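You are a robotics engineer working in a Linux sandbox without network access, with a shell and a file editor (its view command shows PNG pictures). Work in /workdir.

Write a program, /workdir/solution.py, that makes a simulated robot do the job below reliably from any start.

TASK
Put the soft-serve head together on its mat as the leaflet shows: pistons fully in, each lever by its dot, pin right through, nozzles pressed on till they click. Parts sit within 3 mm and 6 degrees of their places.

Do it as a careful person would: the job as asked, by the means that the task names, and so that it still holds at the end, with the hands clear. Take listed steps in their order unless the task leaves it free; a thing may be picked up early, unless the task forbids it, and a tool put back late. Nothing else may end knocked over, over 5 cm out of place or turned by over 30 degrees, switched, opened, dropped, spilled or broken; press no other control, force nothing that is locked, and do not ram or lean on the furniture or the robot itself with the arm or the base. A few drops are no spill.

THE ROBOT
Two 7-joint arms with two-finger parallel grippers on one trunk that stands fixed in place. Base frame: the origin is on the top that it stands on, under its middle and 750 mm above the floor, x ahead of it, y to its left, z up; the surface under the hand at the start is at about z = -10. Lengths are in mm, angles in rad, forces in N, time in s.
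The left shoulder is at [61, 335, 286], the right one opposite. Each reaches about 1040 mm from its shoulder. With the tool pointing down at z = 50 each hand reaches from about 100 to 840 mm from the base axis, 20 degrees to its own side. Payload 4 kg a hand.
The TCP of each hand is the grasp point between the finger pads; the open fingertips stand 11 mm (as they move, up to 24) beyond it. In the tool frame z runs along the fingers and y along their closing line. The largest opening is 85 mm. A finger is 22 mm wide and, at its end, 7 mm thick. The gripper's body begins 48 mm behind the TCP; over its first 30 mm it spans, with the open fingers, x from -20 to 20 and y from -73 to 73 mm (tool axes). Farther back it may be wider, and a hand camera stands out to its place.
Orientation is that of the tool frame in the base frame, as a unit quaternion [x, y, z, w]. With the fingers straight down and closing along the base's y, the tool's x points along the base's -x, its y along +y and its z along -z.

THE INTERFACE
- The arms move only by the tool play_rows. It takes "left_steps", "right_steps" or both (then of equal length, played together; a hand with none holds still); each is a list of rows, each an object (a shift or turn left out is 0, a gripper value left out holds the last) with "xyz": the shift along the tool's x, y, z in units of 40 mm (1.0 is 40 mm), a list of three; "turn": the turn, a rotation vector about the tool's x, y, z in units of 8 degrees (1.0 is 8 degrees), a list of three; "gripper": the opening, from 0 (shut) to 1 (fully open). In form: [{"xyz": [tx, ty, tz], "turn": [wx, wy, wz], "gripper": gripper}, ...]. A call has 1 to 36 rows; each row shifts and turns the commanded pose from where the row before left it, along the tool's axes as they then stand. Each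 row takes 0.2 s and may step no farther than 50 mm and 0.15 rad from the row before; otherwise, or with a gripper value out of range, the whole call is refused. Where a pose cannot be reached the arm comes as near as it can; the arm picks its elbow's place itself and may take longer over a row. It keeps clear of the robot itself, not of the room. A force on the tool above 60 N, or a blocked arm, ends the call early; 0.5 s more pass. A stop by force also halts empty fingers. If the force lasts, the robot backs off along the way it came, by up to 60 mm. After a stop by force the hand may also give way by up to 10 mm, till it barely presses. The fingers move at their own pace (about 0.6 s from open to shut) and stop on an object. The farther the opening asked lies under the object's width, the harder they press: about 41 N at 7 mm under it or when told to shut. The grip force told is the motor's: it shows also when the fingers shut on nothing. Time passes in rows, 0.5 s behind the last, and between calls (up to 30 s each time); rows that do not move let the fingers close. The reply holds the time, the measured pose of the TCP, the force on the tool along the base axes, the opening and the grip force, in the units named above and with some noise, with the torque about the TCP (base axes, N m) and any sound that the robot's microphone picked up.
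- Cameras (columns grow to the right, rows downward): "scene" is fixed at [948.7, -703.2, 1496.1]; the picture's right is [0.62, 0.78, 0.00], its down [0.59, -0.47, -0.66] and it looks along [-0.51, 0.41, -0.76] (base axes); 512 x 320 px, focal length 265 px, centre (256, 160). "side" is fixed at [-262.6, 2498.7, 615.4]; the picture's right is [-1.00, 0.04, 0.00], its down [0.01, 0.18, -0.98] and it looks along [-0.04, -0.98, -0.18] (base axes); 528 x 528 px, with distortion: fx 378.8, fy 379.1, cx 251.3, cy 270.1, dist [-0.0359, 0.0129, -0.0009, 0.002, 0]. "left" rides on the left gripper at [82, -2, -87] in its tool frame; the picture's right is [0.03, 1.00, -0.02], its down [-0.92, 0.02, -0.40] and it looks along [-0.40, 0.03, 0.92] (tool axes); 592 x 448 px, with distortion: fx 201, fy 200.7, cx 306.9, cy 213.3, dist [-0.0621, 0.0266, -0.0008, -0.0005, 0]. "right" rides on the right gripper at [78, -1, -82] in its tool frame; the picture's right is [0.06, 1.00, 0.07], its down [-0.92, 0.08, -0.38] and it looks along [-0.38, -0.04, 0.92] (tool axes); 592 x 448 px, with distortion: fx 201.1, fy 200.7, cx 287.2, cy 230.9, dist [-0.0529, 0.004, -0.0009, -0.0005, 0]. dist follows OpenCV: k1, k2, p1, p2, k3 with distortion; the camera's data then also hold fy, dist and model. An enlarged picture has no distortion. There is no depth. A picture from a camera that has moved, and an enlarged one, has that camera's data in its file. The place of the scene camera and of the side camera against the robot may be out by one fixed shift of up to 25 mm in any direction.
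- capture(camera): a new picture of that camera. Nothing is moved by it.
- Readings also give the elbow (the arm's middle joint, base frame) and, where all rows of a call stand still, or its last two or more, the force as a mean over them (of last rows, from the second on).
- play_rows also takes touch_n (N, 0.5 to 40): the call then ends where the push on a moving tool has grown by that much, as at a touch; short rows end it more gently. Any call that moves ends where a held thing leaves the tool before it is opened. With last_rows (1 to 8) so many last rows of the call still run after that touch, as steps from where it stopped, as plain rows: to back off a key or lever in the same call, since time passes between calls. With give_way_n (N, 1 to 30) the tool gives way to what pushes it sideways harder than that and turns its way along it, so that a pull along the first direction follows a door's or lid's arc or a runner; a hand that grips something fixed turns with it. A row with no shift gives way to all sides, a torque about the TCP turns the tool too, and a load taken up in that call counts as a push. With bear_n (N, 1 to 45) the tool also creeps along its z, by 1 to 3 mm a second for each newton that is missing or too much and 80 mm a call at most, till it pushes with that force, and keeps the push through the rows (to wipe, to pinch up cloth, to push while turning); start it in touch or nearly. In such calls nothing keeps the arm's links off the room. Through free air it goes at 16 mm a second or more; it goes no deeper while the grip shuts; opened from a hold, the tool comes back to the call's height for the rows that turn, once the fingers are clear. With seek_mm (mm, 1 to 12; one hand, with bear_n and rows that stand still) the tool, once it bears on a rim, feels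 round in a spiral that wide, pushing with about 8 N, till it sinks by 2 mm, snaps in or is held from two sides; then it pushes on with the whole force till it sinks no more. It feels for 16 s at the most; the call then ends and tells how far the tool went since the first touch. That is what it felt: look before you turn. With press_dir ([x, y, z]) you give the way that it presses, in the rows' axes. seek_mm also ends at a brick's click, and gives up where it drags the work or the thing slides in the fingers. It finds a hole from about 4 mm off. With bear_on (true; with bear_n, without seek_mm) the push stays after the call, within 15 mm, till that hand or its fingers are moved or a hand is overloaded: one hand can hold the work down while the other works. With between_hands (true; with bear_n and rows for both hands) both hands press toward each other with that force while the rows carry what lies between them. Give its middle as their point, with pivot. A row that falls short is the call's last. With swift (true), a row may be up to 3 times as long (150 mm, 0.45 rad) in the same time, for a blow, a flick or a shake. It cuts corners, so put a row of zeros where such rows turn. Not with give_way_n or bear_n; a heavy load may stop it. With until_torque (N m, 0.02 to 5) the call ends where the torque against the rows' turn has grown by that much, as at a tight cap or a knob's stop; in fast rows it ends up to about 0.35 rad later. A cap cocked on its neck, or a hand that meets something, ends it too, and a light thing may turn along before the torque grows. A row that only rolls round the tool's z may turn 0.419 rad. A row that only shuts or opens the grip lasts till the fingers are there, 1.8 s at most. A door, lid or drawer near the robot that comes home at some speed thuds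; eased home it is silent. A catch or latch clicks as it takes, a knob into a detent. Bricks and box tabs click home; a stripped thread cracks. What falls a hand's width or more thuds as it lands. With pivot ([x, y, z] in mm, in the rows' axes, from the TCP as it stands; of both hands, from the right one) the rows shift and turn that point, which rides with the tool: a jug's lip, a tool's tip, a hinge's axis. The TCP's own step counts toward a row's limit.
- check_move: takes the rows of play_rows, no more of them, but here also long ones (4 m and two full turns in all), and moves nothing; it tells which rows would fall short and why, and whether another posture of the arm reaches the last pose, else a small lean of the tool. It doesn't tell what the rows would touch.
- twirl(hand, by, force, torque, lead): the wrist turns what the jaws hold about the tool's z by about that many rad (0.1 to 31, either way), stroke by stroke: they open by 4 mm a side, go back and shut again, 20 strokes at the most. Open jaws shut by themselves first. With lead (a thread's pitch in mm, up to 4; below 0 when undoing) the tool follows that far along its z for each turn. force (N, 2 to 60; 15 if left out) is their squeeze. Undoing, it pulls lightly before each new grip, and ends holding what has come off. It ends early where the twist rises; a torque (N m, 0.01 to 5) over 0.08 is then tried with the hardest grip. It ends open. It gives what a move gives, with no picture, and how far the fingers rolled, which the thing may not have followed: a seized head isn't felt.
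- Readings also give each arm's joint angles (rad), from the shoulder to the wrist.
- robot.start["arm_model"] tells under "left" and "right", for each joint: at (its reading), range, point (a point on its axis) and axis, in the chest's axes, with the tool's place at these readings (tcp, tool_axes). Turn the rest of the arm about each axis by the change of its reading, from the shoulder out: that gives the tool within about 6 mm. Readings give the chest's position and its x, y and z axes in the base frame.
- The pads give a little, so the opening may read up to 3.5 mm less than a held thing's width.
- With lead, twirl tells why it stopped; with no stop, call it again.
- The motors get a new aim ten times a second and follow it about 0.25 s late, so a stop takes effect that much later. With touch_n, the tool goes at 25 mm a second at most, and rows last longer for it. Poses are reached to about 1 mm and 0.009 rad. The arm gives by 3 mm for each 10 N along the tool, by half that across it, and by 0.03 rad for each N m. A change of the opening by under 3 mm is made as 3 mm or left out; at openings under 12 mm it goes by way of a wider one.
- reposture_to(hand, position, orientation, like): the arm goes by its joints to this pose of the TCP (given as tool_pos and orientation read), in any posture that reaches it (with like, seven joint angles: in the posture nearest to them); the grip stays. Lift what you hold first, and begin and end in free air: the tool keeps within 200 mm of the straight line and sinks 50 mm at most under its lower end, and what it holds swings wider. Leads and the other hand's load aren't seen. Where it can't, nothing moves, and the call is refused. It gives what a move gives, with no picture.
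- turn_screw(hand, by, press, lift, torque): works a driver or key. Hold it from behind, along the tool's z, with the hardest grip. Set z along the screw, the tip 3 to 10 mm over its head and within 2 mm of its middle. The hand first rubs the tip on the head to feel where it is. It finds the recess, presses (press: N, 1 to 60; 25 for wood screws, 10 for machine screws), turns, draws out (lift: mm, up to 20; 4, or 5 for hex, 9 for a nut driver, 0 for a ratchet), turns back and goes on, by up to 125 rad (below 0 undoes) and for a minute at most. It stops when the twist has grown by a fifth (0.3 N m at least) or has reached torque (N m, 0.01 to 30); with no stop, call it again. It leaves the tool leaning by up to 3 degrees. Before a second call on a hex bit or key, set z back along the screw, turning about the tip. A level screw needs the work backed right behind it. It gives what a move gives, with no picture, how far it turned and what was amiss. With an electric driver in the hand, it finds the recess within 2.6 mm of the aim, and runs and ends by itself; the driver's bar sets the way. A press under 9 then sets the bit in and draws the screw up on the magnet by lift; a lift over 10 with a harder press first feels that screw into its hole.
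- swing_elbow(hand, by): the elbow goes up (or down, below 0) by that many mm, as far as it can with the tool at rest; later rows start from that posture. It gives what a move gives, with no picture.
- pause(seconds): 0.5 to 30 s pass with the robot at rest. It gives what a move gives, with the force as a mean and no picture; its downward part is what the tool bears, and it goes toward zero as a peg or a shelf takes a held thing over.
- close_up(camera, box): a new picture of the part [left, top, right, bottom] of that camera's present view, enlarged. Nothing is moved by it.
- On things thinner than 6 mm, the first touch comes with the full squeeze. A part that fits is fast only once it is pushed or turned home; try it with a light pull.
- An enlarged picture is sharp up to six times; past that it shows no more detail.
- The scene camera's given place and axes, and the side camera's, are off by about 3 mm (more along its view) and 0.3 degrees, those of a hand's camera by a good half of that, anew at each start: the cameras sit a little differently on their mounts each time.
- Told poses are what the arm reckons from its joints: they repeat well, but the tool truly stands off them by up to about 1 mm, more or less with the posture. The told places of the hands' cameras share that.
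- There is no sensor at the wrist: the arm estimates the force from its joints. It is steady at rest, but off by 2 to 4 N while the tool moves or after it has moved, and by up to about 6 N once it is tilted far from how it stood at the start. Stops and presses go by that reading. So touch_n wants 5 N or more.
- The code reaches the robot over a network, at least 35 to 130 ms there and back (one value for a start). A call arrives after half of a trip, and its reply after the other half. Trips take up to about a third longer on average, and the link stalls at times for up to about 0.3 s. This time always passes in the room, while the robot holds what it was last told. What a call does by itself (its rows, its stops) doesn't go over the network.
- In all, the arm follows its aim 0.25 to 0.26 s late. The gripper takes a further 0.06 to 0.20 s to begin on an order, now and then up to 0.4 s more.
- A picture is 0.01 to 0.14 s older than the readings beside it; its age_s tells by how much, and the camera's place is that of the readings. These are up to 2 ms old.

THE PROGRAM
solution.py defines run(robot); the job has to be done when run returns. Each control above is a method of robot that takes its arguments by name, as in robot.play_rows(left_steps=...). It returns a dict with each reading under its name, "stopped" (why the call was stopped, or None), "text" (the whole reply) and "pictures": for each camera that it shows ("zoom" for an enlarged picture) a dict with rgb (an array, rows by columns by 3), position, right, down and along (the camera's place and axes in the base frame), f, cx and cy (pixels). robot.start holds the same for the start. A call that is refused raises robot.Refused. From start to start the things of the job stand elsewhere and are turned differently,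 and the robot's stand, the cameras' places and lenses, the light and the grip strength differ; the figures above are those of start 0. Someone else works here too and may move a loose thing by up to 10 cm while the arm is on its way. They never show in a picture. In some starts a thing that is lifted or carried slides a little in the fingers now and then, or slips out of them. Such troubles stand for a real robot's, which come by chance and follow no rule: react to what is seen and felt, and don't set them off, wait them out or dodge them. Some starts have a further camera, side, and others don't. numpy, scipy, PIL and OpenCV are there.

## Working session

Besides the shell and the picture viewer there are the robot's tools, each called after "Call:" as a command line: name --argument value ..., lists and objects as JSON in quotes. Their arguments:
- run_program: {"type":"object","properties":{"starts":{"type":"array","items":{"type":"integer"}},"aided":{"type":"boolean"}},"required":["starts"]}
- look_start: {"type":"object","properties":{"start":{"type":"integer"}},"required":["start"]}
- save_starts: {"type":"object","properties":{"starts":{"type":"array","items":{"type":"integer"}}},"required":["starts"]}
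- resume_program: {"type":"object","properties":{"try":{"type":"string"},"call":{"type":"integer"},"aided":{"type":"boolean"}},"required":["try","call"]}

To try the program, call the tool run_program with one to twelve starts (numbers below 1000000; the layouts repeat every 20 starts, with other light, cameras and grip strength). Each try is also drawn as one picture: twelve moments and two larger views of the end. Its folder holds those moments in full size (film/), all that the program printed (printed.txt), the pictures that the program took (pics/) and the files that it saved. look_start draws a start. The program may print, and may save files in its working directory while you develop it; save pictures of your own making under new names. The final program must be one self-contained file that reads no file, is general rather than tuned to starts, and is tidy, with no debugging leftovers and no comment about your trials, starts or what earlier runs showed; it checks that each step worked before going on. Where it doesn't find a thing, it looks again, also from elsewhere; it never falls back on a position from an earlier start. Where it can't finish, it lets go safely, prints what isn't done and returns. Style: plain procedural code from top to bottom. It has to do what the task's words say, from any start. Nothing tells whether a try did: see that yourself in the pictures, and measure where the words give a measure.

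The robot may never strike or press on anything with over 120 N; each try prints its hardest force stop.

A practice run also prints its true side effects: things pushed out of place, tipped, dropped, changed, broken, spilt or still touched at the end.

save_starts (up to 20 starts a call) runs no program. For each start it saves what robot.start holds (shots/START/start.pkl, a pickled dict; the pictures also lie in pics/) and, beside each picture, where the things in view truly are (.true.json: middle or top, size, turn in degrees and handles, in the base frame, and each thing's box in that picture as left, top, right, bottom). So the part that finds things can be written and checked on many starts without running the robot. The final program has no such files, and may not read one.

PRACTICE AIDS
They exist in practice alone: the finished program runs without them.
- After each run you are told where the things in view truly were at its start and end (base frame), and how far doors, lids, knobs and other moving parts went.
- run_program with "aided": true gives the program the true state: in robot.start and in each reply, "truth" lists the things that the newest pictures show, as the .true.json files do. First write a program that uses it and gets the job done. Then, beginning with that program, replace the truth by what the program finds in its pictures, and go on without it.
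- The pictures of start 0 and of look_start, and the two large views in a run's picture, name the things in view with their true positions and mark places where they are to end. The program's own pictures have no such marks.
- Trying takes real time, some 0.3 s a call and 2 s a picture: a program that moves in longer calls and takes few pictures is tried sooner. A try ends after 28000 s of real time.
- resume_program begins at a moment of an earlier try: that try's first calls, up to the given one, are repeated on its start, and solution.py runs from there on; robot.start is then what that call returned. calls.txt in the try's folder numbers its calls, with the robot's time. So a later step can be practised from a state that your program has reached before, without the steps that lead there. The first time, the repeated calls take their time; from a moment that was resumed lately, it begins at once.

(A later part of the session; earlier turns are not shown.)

```bash
cd /workdir && wc -l src/*.py && cat src/80_job.py
```

```text
  221 src/10_geometry.py
  124 src/20_shapes.py
  141 src/30_vision.py
  312 src/40_arms.py
  315 src/50_finding.py
  254 src/60_planning.py
  246 src/70_handling.py
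  295 src/80_job.py
  121 src/85_survey.py
 2029 total
# ---------------------------------------------------------------- seating parts

PUSH_IN_GRIP = {"piston": 12, "nozzle": 40, "stopper": 8, "lever": 4, "pin": 0}
PUSH_HOME = {"piston": 22, "nozzle": 53, "stopper": 22, "lever": 10, "pin": 15}
HARDEST_PUSH = 53


def stroke_of(part):
    return STROKE[part.kind] * part.scale


def outer_end(part, pose):
    return apply(pose, part.form.skin[:, 2].max() * Z)


def misfit(cell, part):
    """How far the part stands out of its seat, how far aside of it, and by how many degrees askew."""
    offset = inverse(seat_pose(cell, part)) @ part.pose
    askew = norm(turn_between(np.eye(4), offset)) if part.kind == "lever" else np.arccos(min(offset[2, 2], 1))
    return offset[2, 3], norm(offset[:2, 3]), askew / DEG


def has_entered(cell, part):
    out, aside, askew = misfit(cell, part)
    return out < stroke_of(part) - 2.5 and aside < 4 and askew < 12


def check_seat(cell, part, views):
    """Measures how the part sits in the block, and whether it is home. Tells if it is seen to be in at all."""
    seat, snug = seat_pose(cell, part), CLOSE if part.kind in ("nozzle", "lever") else GUIDED
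    if part.kind == "nozzle" and part.clicked:
        part.pose = seat
    else:
        proud = [advanced(seat, out) for out in np.arange(1.5, stroke_of(part), 1.5)]
        proud = [pose for pose in proud if any(len(visible(view, outer_end(part, pose)[None], [])) for view in views)]
        score = follow(cell, part, views, [seat], snug)
        for guesses, hold in ((proud[:8], snug), (proud[8:], CLOSE)):
            if guesses:
                score = follow(cell, part, views, guesses, hold, max(score + 0.03, CLEAR if part.home else SURE)) or score
        if not (score and has_entered(cell, part)):
            return False
    out, aside, askew = misfit(cell, part)
    part.in_block = inverse(cell.block.pose) @ part.pose
    part.home = out < 1.6 and aside < 2.4 and askew < 4.5 and (part.clicked or part.kind != "nozzle")
    return True


def look_over(cell, parts):
    """Checks the block and the seats of these parts with both cameras, from further sides if one doesn't show.

    A piston that was home may be hidden by its lever; any other part that doesn't show counts as lost.
    """
    for azimuth, elevation in ((75, 55), (110, 45), (45, 70)):
        for hand in HANDS:
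            side = cell.block.pose[:3, :3] @ slope_up(azimuth * SIDE[hand], elevation)
            watch(cell, hand, middle(cell.block.form, cell.block.pose), side, 250)
        ends = [outer_end(part, advanced(seat_pose(cell, part), 0 if part.home else stroke_of(part))) for part in parts]
        views = look_at_head(cell, HANDS, ends)
        parts = [part for part in parts if not check_seat(cell, part, views)]
        if not parts:
            return
    for part in parts:
        if part.pose is not None and not (part.kind == "piston" and part.home):
            print(lose(part, "is not in its seat"))


def far_side(cell, part):
    """The face of the head that lies in line with the push that seats the part."""
    seat = shifted(seat_pose(cell, part), -18 * Z if part.kind == "pin" else 0)
    line = apply(seat, np.arange(-200, 0, 0.25)[:, None] * Z)
    inside = np.any([distance_to(t.form, t.pose, line) < 0 for t in [cell.block] + parts_in_block(cell)], 0)
    return frame(line[inside.argmax()], axes_along(-seat[:3, 2], Z))


def brace(cell, hand, part, other_tools, other_gap):
    """Sets shut fingertips behind the head, so that it can't slide while the other hand pushes the part in."""
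    face = far_side(cell, part)
    tool = best_push(cell, hand, face, 0, [part], other_tools, other_gap)
    if tool is None:
        raise Setback(f"the {hand} hand can't get behind the block")
    on_block = inverse(cell.block.pose) @ tool
    set_gap(cell, hand, 0)
    join_other(cell, hand, off_face(tool, face[:3, 2]))
    look_at_head(cell, [hand])
    glide(cell, hand, shifted(cell.block.pose @ on_block, 5 * face[:3, 2]), 70)
    glide(cell, hand, shifted(cell.block.pose @ on_block, 0.3 * face[:3, 2]), 15)


def draw_off(cell, hand, outward):
    """Takes shut fingertips off a face and lifts them."""
    glide(cell, hand, shifted(cell.aim[hand], 6 * outward), 40)
    glide(cell, hand, advanced(cell.aim[hand], -HOVER))


def stiffness(way):
    """About how many N the arm takes to give by a mm against this direction."""
    return 1.3 + 2 * way[2] ** 2


def press(cell, ways, force, farthest, rest):
    """The first hand pushes its way till something clicks or the force is reached, while a second
    one pushes back so that the work stays in place. Then they ease off. Tells if it clicked.

    Rest is the force that the first hand reads in free air.
    """
    starts, clicks, (pusher, *backer) = dict(cell.aim), cell.clicks, ways
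    unloaded = {hand: tool_pose(cell, hand) for hand in ways}

    def gone(hand):
        return (tool_pose(cell, hand) - starts[hand])[:3, 3] @ ways[hand]

    def astray(hand):
        shift = (tool_pose(cell, hand) - unloaded[hand])[:3, 3]
        return shift - shift @ ways[hand] * ways[hand]

    for _ in range(40):
        missing_force = force - (rest - force_on(cell, pusher)) @ ways[pusher]
        if missing_force < 0 or sum(map(gone, ways)) > farthest or cell.clicks > clicks:
            break
        back_in_place = np.clip(0.8 * sum(map(gone, backer)), -2.5, 2.5) * ways[pusher]
        steps = {hand: min(missing_force + 2, 7) / stiffness(way) * way + back_in_place - 0.8 * astray(hand)
                 for hand, way in ways.items()}
        if not glide_together(cell, {hand: shifted(cell.aim[hand], step) for hand, step in steps.items()}, 16):
            break
    glide_together(cell, {hand: shifted(starts[hand], gone(hand) * way) for hand, way in ways.items()}, 50)
    return cell.clicks > clicks


def tool_for(cell, part, placing, out):
    """The tool's pose at which the held part stands so far out of its seat."""
    return advanced(seat_pose(cell, part) @ placing.rolls[0], out) @ inverse(part.in_hand)


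def sight_part(cell, hands, part):
    """Measures the block, and the part that the first of the hands holds near its seat."""
    scene = np.vstack([skin_of(part), apply(seat_pose(cell, part), part.form.skin)])
    views = check_block(cell, [look_at(cell, hand, scene, 30) for hand in hands])
    check_grip(cell, hands[0], part, views)


def aim(cell, hands, part, placing):
    """Lines the held part up before its seat, by where the cameras see it against the block."""
    for _ in range(4):
        sight_part(cell, hands, part)
        before = part.pose
        glide(cell, hands[0], tool_for(cell, part, placing, stroke_of(part) + STANDOFF), 40)
        if moved(part.form, before, part.pose) < 2.5:
            return


def slide(cell, hand, part, placing, out):
    """Slides the held part along its seat till it stands so far out, twisting it where it binds. Tells if it got there."""
    for twists in range(len(placing.rolls)):
        if twists:
            placing.rolls.rotate(-1)
            look_at_head(cell, [hand])
            glide(cell, hand, tool_for(cell, part, placing, misfit(cell, part)[0] - 0.5), 10)
        glide(cell, hand, tool_for(cell, part, placing, out), 14, touch_n=8.5)
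        if misfit(cell, part)[0] < out + 4.5 / stiffness(part.pose[:3, 2]):
            return True
    return False


def dab_in(cell, hand, lever):
    """Dabs the held lever on the lugs, a little aside and turned each time, till it sinks between them."""
    start, seat = cell.aim[hand], seat_pose(cell, lever)
    for aside, roll in sorted(itertools.product(range(-3, 4), repeat=2), key=norm)[1:29]:
        tool = shifted(turned(start, 1.4 * roll * DEG * Z, seat[:3, 3]), 0.45 * aside * seat[:3, 0])
        glide(cell, hand, shifted(tool, 3 * Z), 40)
        glide(cell, hand, shifted(tool, -4.5 * Z), 20)
        if has_entered(cell, lever):
            glide(cell, hand, shifted(cell.aim[hand], -misfit(cell, lever)[0] * Z), 14, touch_n=8.5)
            return


def enter(cell, hands, part, placing):
    """Brings the tip of the held part into its seat; where it meets the rim, aims afresh."""
    hand, out = hands[0], max(stroke_of(part) - 22, placing.short)
    for _ in range(3):
        aim(cell, hands, part, placing)
        slide(cell, hand, part, placing, out)
        if part.kind == "lever" and not has_entered(cell, part):
            dab_in(cell, hand, part)
        if not has_entered(cell, part):
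            glide(cell, hand, tool_for(cell, part, placing, stroke_of(part) + STANDOFF), 30)
        elif out > placing.short:
            sight_part(cell, hands, part)
        if has_entered(cell, part):
            return
    raise Setback(f"the {name_of(part)} doesn't go in")


def feed(cell, hand, part, placing):
    """Slides a long part that has entered its seat on, in stages."""
    while (out := misfit(cell, part)[0]) > placing.short + 4:
        if not slide(cell, hand, part, placing, max(out - 45, placing.short)):
            return
        look_at_head(cell, [hand])


def back_out(cell, hand, shift):
    """Draws a held part out of its seat again, and lets it go if it is fast there."""
    part = cell.held[hand]
    if part and not glide(cell, hand, shifted(cell.aim[hand], shift), 25, touch_n=9):
        let_go(cell, hand, part.width + 12)
        lose(part, "sticks")


def insert(cell, hand, part, placing):
    """Puts the held part into its seat, as far as the grip allows, and lets it go."""
    other, hands, outward = OTHER[hand], [hand], seat_pose(cell, part)[:3, 2]
    hover = shifted(tool_for(cell, part, placing, stroke_of(part) + 10), 25 * Z)
    end = tool_for(cell, part, placing, placing.short)
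    tools, ways = [hover, end, advanced(end, -HOVER)], {hand: -outward}
    make_way(cell, hand, tools)
    reach(cell, hand, hover)
    sight_part(cell, hands, part)
    if part.kind in SEATING_HAND:
        brace(cell, other, part, tools, part.width + 12)
        ways[other] = outward
    elif watch(cell, other, apply(seat_pose(cell, part), stroke_of(part) * Z),
               SIDE[other] * cell.block.pose[:3, 1] + 0.5 * (Z + outward), 230):
        hands.append(other)
    rest = force_on(cell, hand)
    try:
        enter(cell, hands, part, placing)
        if part.kind in ("piston", "pin"):
            feed(cell, hand, part, placing)
    except Setback:
        back_out(cell, hand, (hover - cell.aim[hand])[:3, 3] @ outward * outward)
        raise
    if not placing.short:
        part.clicked = press(cell, ways, PUSH_IN_GRIP[part.kind], misfit(cell, part)[0] + 4, rest)
    part.in_block = inverse(cell.block.pose) @ part.pose
    let_go(cell, hand, part.width + 12)
    if other in ways:
        draw_off(cell, other, -outward)
    if not check_seat(cell, part, look_at_head(cell, hands, skin_of(part))):
        look_over(cell, [part])


def press_home(cell, part):
    """Presses a part that has entered its seat all the way in, with shut fingertips."""
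    outward, out = seat_pose(cell, part)[:3, 2], max(misfit(cell, part)[0], 0)
    face = frame(outer_end(part, part.pose), seat_pose(cell, part)[:3, :3])
    hands = sorted(HANDS, key=lambda hand: -SIDE[hand] * (face[1, 3] + 1000 * outward[1]))
    pushes = ((hand, best_push(cell, hand, face, out, [part])) for hand in hands)
    hand, tool = next((push for push in pushes if push[1] is not None), (None, None))
    if hand is None:
        raise Setback(f"the fingers can't get at the {name_of(part)} to press it")
    hover, on_block = off_face(tool, outward), inverse(cell.block.pose) @ tool
    tools, sideways = [hover, tool, shifted(tool, -out * outward)], abs(outward[2]) < 0.5
    make_way(cell, hand, tools)
    set_gap(cell, hand, 0)
    reach(cell, hand, hover)
    if sideways:
        brace(cell, OTHER[hand], part, tools, 0)
    look_at_head(cell, [hand])
    glide(cell, hand, shifted(cell.block.pose @ on_block, 5 * outward), 70)
    rest, end = force_on(cell, hand), shifted(cell.block.pose @ on_block, -out * outward)
    glide(cell, hand, end, 16, touch_n=9)
    ways = {hand: -outward, OTHER[hand]: outward} if sideways else {hand: -outward}
    part.presses += 1
    force = min(part.presses * PUSH_HOME[part.kind], HARDEST_PUSH)
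    part.clicked = press(cell, ways, force, (cell.aim[hand] - end)[:3, 3] @ outward + 9, rest)
    draw_off(cell, hand, outward)
    if sideways:
        draw_off(cell, OTHER[hand], -outward)
    look_over(cell, [part])


def fit_part(cell, part):
    """Takes the part, from wherever it now is, home into its seat."""
    if cell.block.pose is None:
        find_again(cell, cell.block)
        look_over(cell, parts_in_block(cell))
    if part.pose is None and distance_to(cell.block.form, cell.block.pose, [part.last_seen])[0] < 100:
        look_over(cell, parts_in_block(cell) + [part])
    if part.pose is None:
        find_again(cell, part)
    if part.in_block is None:
        hand, placing = fetch(cell, part)
        insert(cell, hand, part, placing)
    if part.in_block is not None and not part.home:
        press_home(cell, part)


def withdraw(cell):
    """Lifts any hand that is close to something."""
    for hand in HANDS:
        points = surroundings(cell, [cell.held[hand]])
        if cell.block.pose is None or spare_room(cell, hand, tool_pose(cell, hand), joint_angles(cell, hand), points) < 10:
            glide(cell, hand, shifted(cell.aim[hand], HOVER * Z), 60)
```

```bash
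cd /workdir && cat src/60_planning.py
```

```text
# ---------------------------------------------------------------- choosing grips
# Where a part may be gripped: height on its axis, its width there, and angles of the tool
# (0 comes along the axis from the outer end, 90 from the side).

GRIP_PLACES = {
    "piston": [(90, 22, (45, 60, 75, 90)), (95, 22, (75, 90)), (36, 22, (60, 90, 120)), (12, 22, (135, 180))],
    "nozzle": [(15, 30, (30, 45, 60, 75, 90)), (9, 30, (105, 120, 135, 180))],
    "stopper": [(31, 16, (0, 15)), (28, 16, (30, 45, 60, 90)), (8, 9.5, (90, 135, 180))],
    "lever": [(66, 17, (0, 15, 30, 45, 60, 90)), (53, 17, (60, 90, 120)), (40, 17, (60, 75, 90, 105, 120))],
    "pin": [(z, 16 if z > 154 else 5.6, (60, 75, 90, 105, 120)) for z in (162, 112, 85, 62)],
}
# Pairs of flat faces: their middle, the line along which the fingers close, the width and a cost.
FLATS = {
    "lever": [((0, 7, 13), Y, 37.7, 0.3), ((0, 3, 11), X, 11.6, 0.3), ((0, 22, -7), Y, 8, 2),
              ((0, 22, -4), X, 11.6, 1), ((0, 20, 2.5), Z, 37, 3), ((0, -16, 11), Z, 22, 2),
              ((0, 0, 37.5), Z, 75, 2.5)],
    "nozzle": [((0, 0, 11.5), Z, 23, 1)],
    "stopper": [((0, 0, 17.5), Z, 35, 1)],
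}
# Ever bolder ways to go for a part: extra opening, room kept from loose parts and from the boards, and a cost.
CAUTIONS = [(16, 4, 0.7, 0), (9, 1.5, 0.7, 0.4), (9, 1.5, -0.7, 3), (6, -3, -1.5, 14)]
# Spots on the pads: how far off their middle line, how far from the fingertip, and a cost.
PAD_SPOTS = [(0, 9, 0.0), (0, 6, 0.2), (0, 3, 1.3), (0, 1, 3.5), (7, 4.5, 1.0), (-7, 4.5, 1.0)]
ROLLS = np.array([frame(axes=turn(angle * DEG * Z)) for angle in range(0, 360, 15)])
STROKE = {"piston": 66, "nozzle": 12, "stopper": 19.3, "lever": 20, "pin": 154}
MAY_LET_GO = {"piston": (0,), "nozzle": (0,), "stopper": (0, 3, 9), "lever": (0,), "pin": (0, 60, 88, 110)}
TWISTS = {"piston": 2, "stopper": 4, "pin": 1}
SEATING_HAND = {"piston": "left", "nozzle": "right"}
STANDOFF, HOVER = 4, 50


def tool_on_axis(height, angle, flip, across, depth, width):
    """The tool's pose, in a part's frame, with a spot of its pads on the part's axis."""
    toward = -np.cos(angle * DEG) * Z - np.sin(angle * DEG) * X
    axes = np.stack([np.cross(flip * Y, toward), flip * Y, toward], 1)
    return frame(height * Z, axes) @ frame((-across, 0, depth - fingertip(width)))


def grips_of(part):
    """The ways to grip a part. Each has a tool pose, in the part's frame, for every side to come from."""
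    grips = []
    for height, width, angles in GRIP_PLACES[part.kind]:
        for angle, flip, (across, depth, cost) in itertools.product(angles, (1, -1), PAD_SPOTS):
            tool = tool_on_axis(height * part.scale, angle, flip, across, depth, width * part.scale)
            unseen_tip = tool[2, 0] > 0 and part.kind in ("piston", "pin")
            at_the_edge = across != 0 and not 40 < angle % 90 < 65
            overhung = part.kind == "pin" and height > 154
            if part.kind == "lever" or not at_the_edge:
                grips.append(Record(tools=ROLLS @ tool, width=width * part.scale,
                                    cost=cost + unseen_tip + at_the_edge + overhung * (2 + 8 * cost)))
    for centre, line, width, extra in FLATS.get(part.kind, ()):
        rolls = np.array([frame(part.scale * np.array(centre), turn(a * DEG * line)) for a in range(0, 360, 15)])
        closing = frame(axes=np.stack([np.roll(line, -1), line, np.roll(line, 1)], 1))
        for flip, (across, depth, cost) in itertools.product((1, -1), PAD_SPOTS):
            tool = closing @ tool_on_axis(0, 0, flip, across, depth, width * part.scale)
            grips.append(Record(tools=rolls @ tool, width=width * part.scale, cost=cost + extra))
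    return grips


def awkwardness(hand, tools, most_lean=62):
    """A cost for each tool pose: how much it leans and strains the arm; inf is out of reach."""
    lean = np.arccos(np.clip(-tools[..., 2, 2], -1, 1))
    costs, fair = np.full(lean.shape, np.inf), lean < most_lean * DEG
    if fair.any():
        costs[fair] = postures(hand, tools[fair])[1] + 1.5 * lean[fair] ** 2
    return costs


def seat_pose(cell, part):
    return cell.block.pose @ part.seat


def placing_costs(cell, hand, part, tools):
    """Costs of seating the part with these tool poses on it, for each roll that it may end in."""
    seats = seat_pose(cell, part) @ (ROLLS[:1] if part.kind == "lever" else ROLLS)
    start = advanced(seats, STROKE[part.kind] * part.scale + STANDOFF) @ tools[..., None, :, :]
    ends = (frame(HOVER * Z) @ start, seats @ tools[..., None, :, :])
    barred = 0 if SEATING_HAND.get(part.kind, hand) == hand else np.inf
    return np.maximum(*(awkwardness(hand, end) for end in ends)) + barred


def best_placing(cell, hand, part, tool, width, room=1.5):
    """The roll with which to seat a part so held and those to which it can be twisted from there,
    and how far short of home to let it go."""
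    costs = placing_costs(cell, hand, part, tool)
    points = surroundings(cell, [part], near=seat_pose(cell, part))

    def fits(i, short):
        seat = seat_pose(cell, part) @ ROLLS[i]
        rooms = (clearance(cell, gripper_shape(round(width + spare)), advanced(seat, out) @ tool, points, 2)
                 for out in np.linspace(short, STROKE[part.kind], 3) * part.scale for spare in (0, 12))
        return np.isfinite(costs[i]) and all(r > room for r in rooms) and arm_fits(cell, hand, seat @ tool)

    for short, i in itertools.product(MAY_LET_GO[part.kind], np.argsort(costs)):
        if fits(i, short):
            steps = np.arange(TWISTS.get(part.kind, 0)) + 1
            runs = [list(itertools.takewhile(lambda j: fits(j, short), (i + way * steps) % len(costs))) for way in (1, -1)]
            first, second = sorted(runs, key=lambda run: (-len(run), costs[run].sum()))
            return Record(rolls=collections.deque(ROLLS[[i] + (first + second)[:len(steps)]]), short=short * part.scale)
    return None


def can_grip(cell, part, tool, width, opening, from_parts, from_boards):
    """Whether the fingers can close on the lying part without meeting its support or neighbours."""
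    pose, floor = part.pose @ tool, np.clip(lowest(part.form, part.pose), cell.table, cell.table + BOARD + 1)
    opened, closed = gripper_shape(round(width + opening)), gripper_shape(round(width))
    if min(lowest(closed, pose), lowest(opened, pose)) < floor + from_boards:
        return False
    if distance_to(opened, tool, part.form.skin).min() < 1.5 or distance_to(closed, tool, part.form.skin).min() < -1.5:
        return False
    for thing in known(cell, [part]):
        wanted = from_parts if thing.colour else {"leaflet": 12, "block": 2}.get(thing.kind, from_boards)
        if any(clearance(cell, form, pose, skin_of(thing), 15, floor=False) < wanted for form in (opened, closed)):
            return False
    return True


def best_handover(cell, giver, part, tool, width, room=3.5):
    """Where a part so held can be offered, and how the other hand then takes it to seat it."""
    taker, grips = OTHER[giver], grips_of(part)
    takes = np.array([grip.tools for grip in grips])
    costs = placing_costs(cell, taker, part, takes if part.kind == "lever" else takes[:, :1]).min(-1)
    costs = costs + np.array([grip.cost for grip in grips])[:, None] + 2 * (takes[..., :3, 2] @ tool[:3, 2]) ** 2
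    giver_skin = apply(tool, gripper_shape(round(width + 14)).skin)
    giver_skin = np.vstack([giver_skin, apply(tool, gripper_shape(round(width)).skin)])
    tried = 0
    for i, j in zip(*np.unravel_index(np.argsort(costs, axis=None), costs.shape)):
        if np.isinf(costs[i, j]) or tried > 5:
            break
        forms = [gripper_shape(round(grips[i].width + spare)) for spare in (0, 18)]
        if all(distance_to(form, takes[i, j], giver_skin).min() > room for form in forms):
            if best_placing(cell, taker, part, takes[i, j], grips[i].width):
                tried += 1
                offer = best_offer(cell, part, {giver: tool, taker: takes[i, j]})
                if offer is not None:
                    return Record(offer=offer, tool=takes[i, j], width=grips[i].width)
    return None


def all_tool_turns(leans):
    return np.array([frame(axes=tool_axes(heading(side * DEG), lean * DEG, heading(toward * DEG)))
                     for lean in leans for toward in range(0, 360, 30 if lean else 360)
                     for side in range(0, 360, 20)])


def best_offer(cell, part, tools):
    """A pose of the part in the air at which both hands can hold it as given."""
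    points = surroundings(cell, [part])
    places = [(x, cell.block.pose[1, 3] / 2 + y, z) for x in (470, 560) for y in (-110, 0, 110) for z in (130, 190)]
    turns = all_tool_turns((15, 30, 45, 60, 75)) @ frame(axes=tools["left"][:3, :3].T)
    poses = np.vstack([frame(place) @ turns @ frame(-middle(part.form, np.eye(4))) for place in places])
    costs = poses[:, 2, 3] / 200
    for hand in HANDS:
        fair = np.isfinite(costs)
        costs[fair] += awkwardness(hand, advanced(poses[fair] @ tools[hand], -HOVER / 2), 80)
    for pose in poses[np.argsort(costs)[:min(60, np.isfinite(costs).sum())]]:
        held = {hand: pose @ tools[hand] for hand in HANDS}
        ways = {hand: postures(hand, [held[hand], advanced(held[hand], -HOVER)]) for hand in HANDS}
        spine = arm_spine("right", held["right"], forward("right", ways["right"][0][0])[1])
        rooms = [clearance(cell, part.form, pose, points, 25)]
        for hand, (joints, strain) in ways.items():
            rooms += [clearance(cell, gripper_shape(40), held[hand], points, 25), 30 - strain.max(),
                      arm_clearance(cell, hand, held[hand], joints[0], spine if hand == "left" else None)]
        if min(rooms) >= 25:
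            return pose
    return None


def best_pick(cell, part):
    """The hand and grip to pick the part with: one that can seat it, else one that can hand it
    over, else any by which it can be laid down afresh."""
    grips = grips_of(part)
    tools = np.array([grip.tools for grip in grips])
    tools_to_seat = tools if part.kind == "lever" else tools[:, :1]
    costs, hovers = [], advanced(part.pose @ tools, -HOVER)
    repeats = sum(norm(hovers[..., :3, 3] - place) < 25 for place in part.tried)
    for hand in HANDS:
        pick = np.maximum(awkwardness(hand, part.pose @ tools), awkwardness(hand, hovers))
        pick += np.array([grip.cost for grip in grips])[:, None] + 3 * repeats * (repeats - 1)
        seat = placing_costs(cell, hand, part, tools_to_seat).min(-1)
        costs.append([[pick + rest + extra for *_, extra in CAUTIONS] for rest in (seat, 3.5, 12)])
    costs, verdicts = np.array(costs), {}
    order = np.argsort(costs, axis=None)[:np.isfinite(costs).sum()]
    for h, way, caution, i, j in zip(*np.unravel_index(order, costs.shape)):
        hand, tool, width = HANDS[h], tools[i, j], grips[i].width
        key = (h, way, i, j if part.kind == "lever" and way == 0 else 0)
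        if (verdicts.get(key, True) and can_grip(cell, part, tool, width, *CAUTIONS[caution][:3])
                and arm_fits(cell, hand, part.pose @ tool)):
            verdicts[key] = way == 2 or (best_placing, best_handover)[way](cell, hand, part, tool, width)
            if verdicts[key]:
                return Record(hand=hand, tool=tool, width=width, opening=width + CAUTIONS[caution][0])
    return None


def off_face(tool, outward):
    """Where a hand waits before its fingertips touch a face."""
    return advanced(shifted(tool, 6 * outward), -HOVER)


def wrist_lever(hand, joints, way):
    """The longest lever by which a push at the fingertips loads one of the wrist's joints, which are the weakest."""
    tool, elbow, wrist = forward(hand, joints)
    torque, forearm = np.cross(tool[:3, 3] - wrist, way), unit(wrist - elbow)
    return max(abs(torque @ forearm), abs(torque @ unit(np.cross(forearm, tool[:3, 2]))))


def best_push(cell, hand, face, stroke=0, but=(), other_tools=(), other_gap=0):
    """The pose at which shut fingertips touch a face, to back it or to push it a stroke along its -z.

    The other hand is to be at its given poses meanwhile.
    """
    touches, outward = [tool_on_axis(0, 0, 1, 0, 0, 0)], face[:3, 2]
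    for angle, flip in itertools.product((25, 40, 55, 70, 82, 90, 105, 120), (1, -1)):
        overhang = 7 * np.tan(max(angle - 90, 0) * DEG)
        touches.append(tool_on_axis(overhang, angle, flip, -11 * flip, 5 * (angle >= 90), 0))
    tools = (face @ ROLLS[:, None] @ np.array(touches)).reshape(-1, 4, 4)
    way = [frame((2 - share * stroke) * outward) for share in (0, 0.5, 1)]
    costs = np.max([awkwardness(hand, poses) for poses in (advanced(tools, -HOVER), tools, way[-1] @ tools)], 0)
    joints = postures(hand, tools)[0]
    costs += np.maximum([wrist_lever(hand, q, outward) - 150 for q in joints], 0) / 50
    costs += 5 * np.maximum(tools[:, :3, 2] @ outward + 0.1, 0) + 0.3 * tools[:, :3, 0] @ outward
    costs += 0.1 * joint_travel(cell, hand, joints)
    points = surroundings(cell, but, near=face)
    others = np.reshape([apply(pose, gripper_shape(round(other_gap)).skin) for pose in other_tools], (-1, 3))
    for tool in tools[np.argsort(costs)[:np.isfinite(costs).sum()]]:
        poses = [off_face(tool, outward)] + [move @ tool for move in way]
        if (all(clearance(cell, gripper_shape(0), pose, points, 6) > room for pose, room in zip(poses, (5, 1, 1, 1)))
                and all(clearance(cell, gripper_shape(0), pose, others, 16, floor=False) >= 16 for pose in poses)
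                and all(arm_fits(cell, hand, pose, other) for pose in poses for other in [None, *other_tools])):
            return tool
    return None


def best_rest(cell, hand, part, view):
    """A tool pose that lays the held part low on a spot where the view shows bare table."""
    form, points = gripper_shape(round(finger_gap(cell, hand)) + 12), surroundings(cell, [part], hand)
    turns = all_tool_turns((0, 15, 30, 45, 60))
    centres = np.array([middle(part.form, t @ part.in_hand) for t in turns])
    depths = np.array([min(lowest(form, t) - 1, lowest(part.form, t @ part.in_hand)) for t in turns])
    spots = level_grid((560, 0), 520, 20, cell.table)[:, 15:-15].reshape(-1, 3)
    pixels = project(view, spots[:, None] + level_grid((0, 0), 48, 8, 0).reshape(-1, 3))
    bare = (likeness(view, sample(view.rgb, pixels), "grey") * sample(view.free, pixels) > 0.25).all(1)
    spots = [spot for spot in spots[bare] if norm(points[:, :2] - spot[:2]).min() > 70]
    for spot in sorted(spots, key=lambda spot: norm(spot - part.pose[:3, 3]))[:48:3]:
        tools = turns.copy()
        tools[:, :3, 3] = spot - np.c_[centres[:, :2], depths]
        costs = awkwardness(hand, tools) + 0.6 * (centres[:, 2] - depths)
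        for tool in tools[np.argsort(costs)[:min(20, np.isfinite(costs).sum())]]:
            bodies = ((form, tool), (part.form, tool @ part.in_hand))
            if all(clearance(cell, *body, points, 15, floor=False) >= 15 for body in bodies) and arm_fits(cell, hand, tool):
                return tool
    return None
```

```bash
cd /workdir && cat src/40_arms.py src/85_survey.py
```

```text
# ---------------------------------------------------------------- the arms' reach

HANDS = ("left", "right")
OTHER = {"left": "right", "right": "left"}
SIDE = {"left": 1, "right": -1}
UPPER_ARM, FOREARM, WRIST_TO_TCP = 420.8, 314.4, 309.5
LINK_RADIUS = 50


def shoulder(hand):
    return np.array([60, 330 * SIDE[hand], 285.8])


def joint_signs(hand):
    side = SIDE[hand]
    return np.array([-side, 1, side, 1, side, 1, side])


def forward(hand, joints):
    """The tool's pose, the elbow and the wrist at these joint angles."""
    q = joints * joint_signs(hand)
    upper = turn(q[0] * Z) @ turn(q[1] * Y)
    fore = upper @ turn(q[2] * Z) @ turn(q[3] * Y)
    tool = fore @ turn(q[4] * Z) @ turn(q[5] * Y) @ turn((q[6] + np.pi) * Z)
    elbow = shoulder(hand) + UPPER_ARM * upper[:, 2]
    wrist = elbow + FOREARM * fore[:, 2]
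    return frame(wrist + WRIST_TO_TCP * tool[:, 2], tool), elbow, wrist


def postures(hand, poses):
    """Joint angles with a raised elbow for each pose, and their strain; inf is out of reach."""
    swings = np.array([0, 0.3, -0.3, 0.6, -0.6])
    count = len(poses)
    poses, swing = np.repeat(poses, len(swings), 0), np.tile(swings, count)[:, None]
    to_wrist = poses[:, :3, 3] - WRIST_TO_TCP * poses[:, :3, 2] - shoulder(hand)
    length, line = norm(to_wrist)[:, None], unit(to_wrist)
    up = unit(Z - line * line[:, 2:])
    along = np.minimum((UPPER_ARM ** 2 - FOREARM ** 2 + length ** 2) / (2 * length), UPPER_ARM)
    out = np.cos(swing) * up + np.sin(swing) * np.cross(up, line)
    upper = along * line + np.sqrt(np.maximum(UPPER_ARM ** 2 - along ** 2, 0)) * out
    angles, chain = [], Rotation.identity(len(poses))
    for link in (upper, to_wrist - upper, poses[:, :3, 2]):
        local = chain.inv().apply(unit(link))
        pair = np.c_[np.arctan2(local[:, 1], local[:, 0]), np.arccos(np.clip(local[:, 2], -1, 1))]
        angles.append(pair)
        chain = chain * Rotation.from_euler("ZY", pair)
    local = chain.inv().apply(-poses[:, :3, 0])
    q = np.c_[np.hstack(angles), np.arctan2(local[:, 1], local[:, 0])]
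    room = np.c_[q[:, 3] - 0.33, 2.45 - q[:, 3], q[:, 5] - 0.2, 1.97 - q[:, 5],
                 2.7 - np.abs(q[:, [0, 2, 4]]), 2.85 - np.abs(q[:, 6]), 1.6 - q[:, 1]]
    strain = 2 * swing[:, 0] ** 2 + (np.maximum(1 - room / 0.35, 0) ** 2).sum(1)
    strain = np.where(room.min(1) > 0, strain, np.inf).reshape(count, -1)
    best = np.arange(count), strain.argmin(1)
    return q.reshape(count, -1, 7)[best] * joint_signs(hand), strain[best]


def arm_spine(hand, tool, elbow):
    """Points along the middle of the arm, from the shoulder to the gripper's body."""
    joints = [shoulder(hand), elbow, apply(tool, -WRIST_TO_TCP * Z), apply(tool, -170 * Z)]
    return np.vstack([np.linspace(a, b, 9) for a, b in zip(joints, joints[1:])])


def tool_axes(camera_side, lean=0.0, toward=X):
    """Fingers down with the camera to one side, then with the wrist leant toward a direction."""
    return turn(lean * unit(np.cross(Z, toward))) @ axes_along(-Z, camera_side)


# ---------------------------------------------------------------- room to move

def tool_pose(cell, hand):
    return frame(cell.reading[hand + "_tool_pos"],
                 Rotation.from_quat(cell.reading[hand + "_orientation"]).as_matrix())


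def finger_gap(cell, hand):
    return cell.reading[hand + "_finger_gap"]


def force_on(cell, hand):
    return np.array(cell.reading[hand + "_wrist_force"])


def joint_angles(cell, hand):
    return np.array(cell.reading[hand + "_joint angles"])


def joint_travel(cell, hand, joints):
    return np.abs(joints - joint_angles(cell, hand)).max(-1)


def gripper(cell, hand):
    """The hand's shape and pose as they are now."""
    return gripper_shape(round(finger_gap(cell, hand))), tool_pose(cell, hand)


def known(cell, but=()):
    return [t for t in cell.things if t.pose is not None and not any(t is b for b in but)]


def surroundings(cell, but=(), hand=None, near=None):
    """Points on the known things, or those near a pose, and for a hand on the other hand."""
    bodies = [(t.form, t.pose) for t in known(cell, but)]
    if hand:
        bodies.append(gripper(cell, OTHER[hand]))
    points = np.vstack([apply(pose, form.skin) for form, pose in bodies] + [np.zeros((0, 3))])
    return points if near is None else points[norm(points - near[:3, 3]) < 400]


def clearance(cell, form, pose, points, enough, floor=True):
    """The room that a shape has from the points and the table, counted up to enough."""
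    room = min(enough, lowest(form, pose) - cell.table) if floor else enough
    local = apply(inverse(pose), points)
    near = ((local > form.skin.min(0) - enough) & (local < form.skin.max(0) + enough)).all(1)
    return min(room, distance_to(form, pose, points[near]).min()) if near.any() else room


def arm_clearance(cell, hand, tool, joints, other_spine=None, leaflet=True):
    """The room that the arm's links have from the leaflet and from the other arm."""
    spine = arm_spine(hand, tool, forward(hand, joints)[1])
    room = np.inf
    if other_spine is not None:
        room = norm(spine[:, None] - other_spine).min() - 2 * LINK_RADIUS
    if leaflet and cell.leaflet.pose is not None:
        sheet = apply(cell.leaflet.pose, cell.leaflet.form.skin[::3])
        room = min(room, norm(spine[:, None] - sheet).min() - LINK_RADIUS)
    return room


def arm_fits(cell, hand, tool, other_tool=None):
    """Whether the arm reaches a pose clear of the leaflet, and of the other arm with its tool so placed."""
    (joints,), (strain,) = postures(hand, [tool])
    other_spine = None
    if other_tool is not None:
        elbow = forward(OTHER[hand], postures(OTHER[hand], [other_tool])[0][0])[1]
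        other_spine = arm_spine(OTHER[hand], other_tool, elbow)
    return np.isfinite(strain) and arm_clearance(cell, hand, tool, joints, other_spine) > 20


def spine_now(cell, hand):
    return arm_spine(hand, tool_pose(cell, hand), np.array(cell.reading[hand + "_elbow"]))


def spare_room(cell, hand, tool, joints, points):
    """The room that arm, hand and load would have in a posture, counted up to 30."""
    room = min(clearance(cell, gripper(cell, hand)[0], tool, points, 30),
               arm_clearance(cell, hand, tool, joints, spine_now(cell, OTHER[hand])))
    if held := cell.held[hand]:
        room = min(room, clearance(cell, held.form, tool @ held.in_hand, points, 30))
    return room


def way_is_free(cell, hand, corners, points, margin):
    """Whether a way through these joint angles keeps clear, by the whole margin away from its ends."""
    ends = np.array([tool_pose(cell, hand)[:3, 3], forward(hand, corners[-1])[0][:3, 3]])
    error = ends[0] - forward(hand, corners[0])[0][:3, 3]
    for leg, (first, last) in enumerate(zip(corners, corners[1:])):
        swept = np.abs((last - first) * [3, 3, 3, 2, 1.5, 1.5, 0.6]).max()
        for share in np.linspace(0, 1, 3 + int(swept / 0.1))[1:]:
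            joints = first + share * (last - first)
            pose = shifted(forward(hand, joints)[0], error * (1 - share) * (leg == 0))
            wanted = margin * min(1, 0.1 + 0.01 * norm(ends - pose[:3, 3]).min())
            if spare_room(cell, hand, pose, joints, points) < wanted:
                return False
    return True


def ways_out(hand, joints):
    """The corners, none or one, by which a posture may be left: ever higher, backward or outward."""
    tool, lift = forward(hand, joints)[0], np.array([0, -1, 0, 0.3, 0, 0.3, 0])
    others, strain = postures(hand, [shifted(tool, 110 * way) for way in (Z, -tool[:3, 2], SIDE[hand] * Y)])
    return [[]] + [[joints + by * lift] for by in (0.12, 0.25, 0.45)] + [[q] for q in others[np.isfinite(strain)]]


# ---------------------------------------------------------------- moving

class Setback(Exception):
    """A step didn't work out; it may be tried again."""


def note(cell, reply, goals):
    """Keeps a move's readings and the poses now commanded. A held part goes along, unless it has slipped out."""
    cell.reading = reply
    cell.clicks += "click" in reply["text"] or "snap" in reply["text"]
    arrived = not reply["stopped"] and all(
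        norm(tool_pose(cell, hand)[:3, 3] - goal[:3, 3]) < 6 + 1.2 * norm(force_on(cell, hand))
        for hand, goal in goals.items())
    cell.aim.update(goals if arrived else {hand: tool_pose(cell, hand) for hand in goals})
    for holder, part in cell.held.items():
        if part:
            part.pose = tool_pose(cell, holder) @ part.in_hand
            if finger_gap(cell, holder) < 0.3 * part.width:
                cell.held[holder] = None
                raise lose(part, "slipped out of the fingers")
    return arrived


def glide_together(cell, goals, speed, **stops):
    """Moves the tools straight to their poses. Tells if they got there."""
    starts = dict(cell.aim)
    ways = {hand: inverse(starts[hand]) @ goal for hand, goal in goals.items()}
    ways = {hand: (way[:3, 3], turn_between(np.eye(4), way)) for hand, way in ways.items()}
    count = min(36, 1 + int(max(max(norm(shift) / (0.2 * speed), norm(twist) / 0.1) for shift, twist in ways.values())))
    rows = {hand + "_steps": [{"xyz": (shift @ turn(twist * i / count) / count / 40).tolist(),
                               "turn": (twist / count / (8 * DEG)).tolist()} for i in range(count)]
            for hand, (shift, twist) in ways.items()}
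    arrived = note(cell, cell.robot.play_rows(**rows, **stops), goals)
    if "on the row's line" in cell.reading["text"]:
        for hand, (shift, twist) in ways.items():
            share = (inverse(starts[hand]) @ tool_pose(cell, hand))[:3, 3] @ shift / (shift @ shift + 1e-9)
            cell.aim[hand] = starts[hand] @ frame(share * shift, turn(np.clip(share, 0, 1) * twist))
    return arrived


def glide(cell, hand, goal, speed=120, **stops):
    return glide_together(cell, {hand: goal}, speed, **stops)


def set_gap(cell, hand, gap):
    rows = [{"gripper": float(np.clip(gap / FULL_GAP, 0, 1))}]
    note(cell, cell.robot.play_rows(**{hand + "_steps": rows}), {})


def swing_to(cell, hand, joints):
    """Moves the arm by its joints, in shorter legs where a long one is refused. Tells if it got there."""
    pose = forward(hand, joints)[0]
    try:
        return note(cell, cell.robot.reposture_to(
            hand=hand, position=pose[:3, 3].tolist(), like=joints.tolist(),
            orientation=Rotation.from_matrix(pose[:3, :3]).as_quat().tolist()), {hand: pose})
    except cell.robot.Refused:
        halfway = (joint_angles(cell, hand) + joints) / 2
        return (joint_travel(cell, hand, joints) > 0.4
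                and swing_to(cell, hand, halfway) and swing_to(cell, hand, joints))


def travel(cell, hand, goal, margins=(30, 10)):
    """Brings the tool to a pose in free air, going round what is in the way. Tells if it did."""
    start, ((end,), (strain,)) = joint_angles(cell, hand), postures(hand, [goal])
    points = surroundings(cell, [cell.held[hand]], hand)
    if np.isinf(strain) or spare_room(cell, hand, goal, end, points) < 3:
        return False
    pairs = itertools.product(enumerate(ways_out(hand, start)), enumerate(ways_out(hand, end)))
    ways = [first + last + [end] for (i, first), (j, last) in sorted(pairs, key=lambda pair: pair[0][0] + pair[1][0])]
    for margin, way in itertools.product(margins, ways):
        if way_is_free(cell, hand, [start] + way, points, margin):
            return all(swing_to(cell, hand, corner) for corner in way)
    return False


# ---------------------------------------------------------------- looking

def camera_in_tool(start, hand):
    tool = frame(start[hand + "_tool_pos"],
                 Rotation.from_quat(start[hand + "_orientation"]).as_matrix())
    return inverse(tool) @ as_view(start["pictures"][hand]).told


def hand_view(cell, hand, picture):
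    view = as_view(picture, cell.mount[hand], [gripper(cell, h) for h in HANDS])
    view.hand, view.tool = hand, tool_pose(cell, hand)
    return view


def look(cell, hand):
    return hand_view(cell, hand, cell.robot.capture(camera=hand)["pictures"][hand])


def look_at(cell, hand, points, margin=8):
    """An enlarged view that just holds the points."""
    lens = cell.robot.start["pictures"][hand]
    size = np.array(lens["rgb"].shape[1::-1])
    local = apply(inverse(tool_pose(cell, hand) @ cell.camera[hand]), np.reshape(points, (-1, 3)))
    local = np.vstack([local + margin * step for step in (X, -X, Y, -Y)])
    flat = np.clip(local[:, :2] / np.maximum(local[:, 2:], 20), -1.5, 1.5)
    squared = dot(flat, flat)[:, None]
    k1, k2 = lens.get("dist", (0, 0))[:2]
    pixels = lens["f"] * flat * (1 + k1 * squared + k2 * squared ** 2) + [lens["cx"], lens["cy"]]
    low, high = np.clip([pixels.min(0), pixels.max(0)], 0, size)
    half = size * np.clip(((high - low) / size).max(), 0.17, 0.9) / 2
    centre = np.clip((low + high) / 2, half, size - half)
    corners = np.round(np.r_[centre - half, centre + half]).astype(int).tolist()
    return hand_view(cell, hand, cell.robot.close_up(camera=hand, box=corners)["pictures"]["zoom"])


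def slope_up(azimuth, elevation):
    return np.cos(elevation * DEG) * heading(azimuth * DEG) + np.sin(elevation * DEG) * Z


def watch(cell, hand, target, side, distance, camera_side=np.zeros(3)):
    """Brings the hand's camera to see the target from about that side. Tells if it did."""
    sides = [unit(side)] + [slope_up(a, e) for e in (35, 50, 65, 80) for a in range(0, 360, 30)]
    sight = cell.camera[hand] @ frame(axes=axes_along([0, -0.2, 1], X))
    rolls = np.array([frame(axes=turn(a * DEG * Z)) @ inverse(sight) for a in range(0, 360, 30)])
    poses, costs = [], []
    for toward, farther in itertools.product(sides, (1, 1.35, 1.8)):
        tools = frame(target + farther * distance * toward, axes_along(-toward, X)) @ rolls
        poses.append(tools)
        costs.append(3 * norm(toward - unit(side)) + 1.5 * farther - tools[:, :3, 0] @ camera_side)
    poses = np.vstack(poses)
    joints, strain = postures(hand, poses)
    costs = np.concatenate(costs) + strain + 0.3 * joint_travel(cell, hand, joints)
    points = surroundings(cell, [cell.held[hand]], hand)
    roomy = (poses[i] for i in np.argsort(costs)[:np.isfinite(costs).sum()]
             if spare_room(cell, hand, poses[i], joints[i], points) > 25
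             and clearance(cell, gripper_shape(FULL_GAP), poses[i], points, 10) >= 10)
    if not any(travel(cell, hand, pose, [30]) for pose in itertools.islice(roomy, 20)):
        return False
    if not cell.held[hand] and finger_gap(cell, hand) < 60:
        set_gap(cell, hand, FULL_GAP)
    return True


# ---------------------------------------------------------------- the job

def new_cell(robot):
    """All that is known of the robot and the things before it."""
    block, leaflet = new_thing("block"), new_thing("leaflet")
    cell = Record(robot=robot, reading=robot.start, table=-7.0, block=block, leaflet=leaflet,
                  things=[block, leaflet], parts=[], held=dict.fromkeys(HANDS), clicks=0,
                  mount={hand: np.zeros(6) for hand in HANDS},
                  camera={hand: camera_in_tool(robot.start, hand) for hand in HANDS})
    cell.aim = {hand: tool_pose(cell, hand) for hand in HANDS}
    return cell


def rise_to_overview(cell):
    for hand in HANDS:
        tool = tool_pose(cell, hand)
        glide(cell, hand, shifted(tool, max(0, 335 - tool[2, 3]) * Z), 200)
        glide(cell, hand, frame((490, 330 * SIDE[hand], 350), tool[:3, :3]), 200)
    for hand in HANDS:
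        axes = tool_axes(heading(70 * DEG * SIDE[hand]), 32 * DEG, heading(100 * DEG * SIDE[hand]))
        swing_to(cell, hand, postures(hand, [frame((560, 250 * SIDE[hand], 330), axes)])[0][0])


def read_dots(cell, views):
    """The colours of the dots on the block, along its x."""
    block = cell.block
    dots = apply(block.pose, block.scale * np.array([(x, -12, 48.2) for x in STATIONS]))
    seen = np.array([tint_of(sample(view.rgb, project(view, dots[None])))[0] for view in views
                     if len(visible(view, dots, [(block.form, block.pose)])) == 3]).reshape(-1, 3, 3)
    return min(itertools.permutations(COLOURS),
               key=lambda order: ((seen - [TINTS[colour][0] for colour in order]) ** 2).sum())


def list_parts(scale, colours):
    """The parts in the leaflet's order, each with its seat."""
    def part(kind, colour, origin, axis):
        return new_thing(kind, colour, scale, frame(scale * np.array(origin), axes_along(axis, X)))

    levers = [part("lever", colour, (x, 24, 48), Z) for x, colour in zip(STATIONS, colours)]
    return ([part("piston", "white", (x, -30, 24), Y) for x in STATIONS]
            + [part("nozzle", "black", (x, -36, 24), -Y) for x in STATIONS]
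            + [part("stopper", "blue", (x, -15, 28.7), Z) for x in (-26, 26)]
            + sorted(levers, key=lambda lever: COLOURS.index(lever.colour))
            + [part("pin", "steel", (-79, 28, 58.6), X)])


def survey_block(cell):
    """Finds the block and the leaflet, and from the block the job's size and the table's height."""
    block, pad_views = cell.block, []
    rise_to_overview(cell)
    for hand in HANDS:
        pad_views.append(look_at(cell, hand, apply(tool_pose(cell, hand), PADS.skin), 6))
        pad_views[-1].screens = []
    calibrate(cell, pad_views, [])
    wides = [look_round(cell, hand) for hand in HANDS]
    if not find_level(cell, block, wides, block.last_seen, 300):
        find_again(cell, block)
    if not find_level(cell, cell.leaflet, wides, block.pose[:3, 3] - 180 * X, 260):
        search(cell, [cell.leaflet], block.pose[:3, 3] - 180 * X, [(20, 60, 480), (60, 55, 480)])
    views = [look_at(cell, hand, skin_of(block), 30) for hand in HANDS]
    for azimuth, elevation, distance, camera_side in ((115, 56, 250, 70), (60, 64, 220, -15)):
        for hand in HANDS:
            if watch(cell, hand, middle(block.form, block.pose), slope_up(azimuth * SIDE[hand], elevation),
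                     distance, 2 * heading(camera_side * DEG * SIDE[hand])):
                views.append(look_at(cell, hand, skin_of(block), 25))
    size_block(cell, views)
    calibrate(cell, pad_views, views)
    if edge_score(views, block.form, block.pose) < 0.5:
        raise lose(block, "can't be made out")
    cell.table = block.pose[2, 3] - MAT
    cell.parts = list_parts(block.scale, read_dots(cell, views))
    cell.things += cell.parts


def survey_parts(cell):
    """Finds the two drying boards and the parts on and about them."""
    for name, side, kinds in (("piston board", 1, ("piston", "pin")),
                              ("lever board", -1, ("nozzle", "stopper", "lever"))):
        board, place = new_thing(name, scale=cell.block.scale), apply(cell.block.pose, (30, 290 * side, 0))
        parts = [part for part in cell.parts if part.kind in kinds]
        for part in parts:
            part.last_seen = place
        cell.things.append(board)
        search(cell, [board] + parts, place)


def attempt(cell, step, *arguments):
    """Takes a step; after a setback the hands are lifted clear. Tells if it went through."""
    try:
        step(cell, *arguments)
        return True
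    except Setback as setback:
        print(setback)
        attempt(cell, withdraw)
        return False


def assemble(cell):
    """Fits the parts in their order, and looks the head over before the levers, before the pin and at the end."""
    while (part := next((part for part in cell.parts if not part.home), None)) and part.attempts < 12:
        part.attempts += 1
        if holder_of(cell, part) and part.attempts % 2:
            attempt(cell, lay_down, holder_of(cell, part), part)
        attempt(cell, fit_part, part)
        if part.home and any(part is cell.parts[i] for i in (7, 10, 11)):
            attempt(cell, look_over, parts_in_block(cell))


def run(robot):
    cell = new_cell(robot)
    if not any(attempt(cell, survey_block) for _ in range(3)):
        print("Not done: the whole job, for want of the block.")
        return
    survey_parts(cell)
    assemble(cell)
    for hand in HANDS * 3:
        if cell.held[hand]:
            attempt(cell, lay_down, hand, cell.held[hand])
    attempt(cell, part_hands)
    undone = [name_of(part) for part in cell.parts if not part.home]
    print("Not done: " + ", ".join(undone) if undone else "The head is put together.")
```

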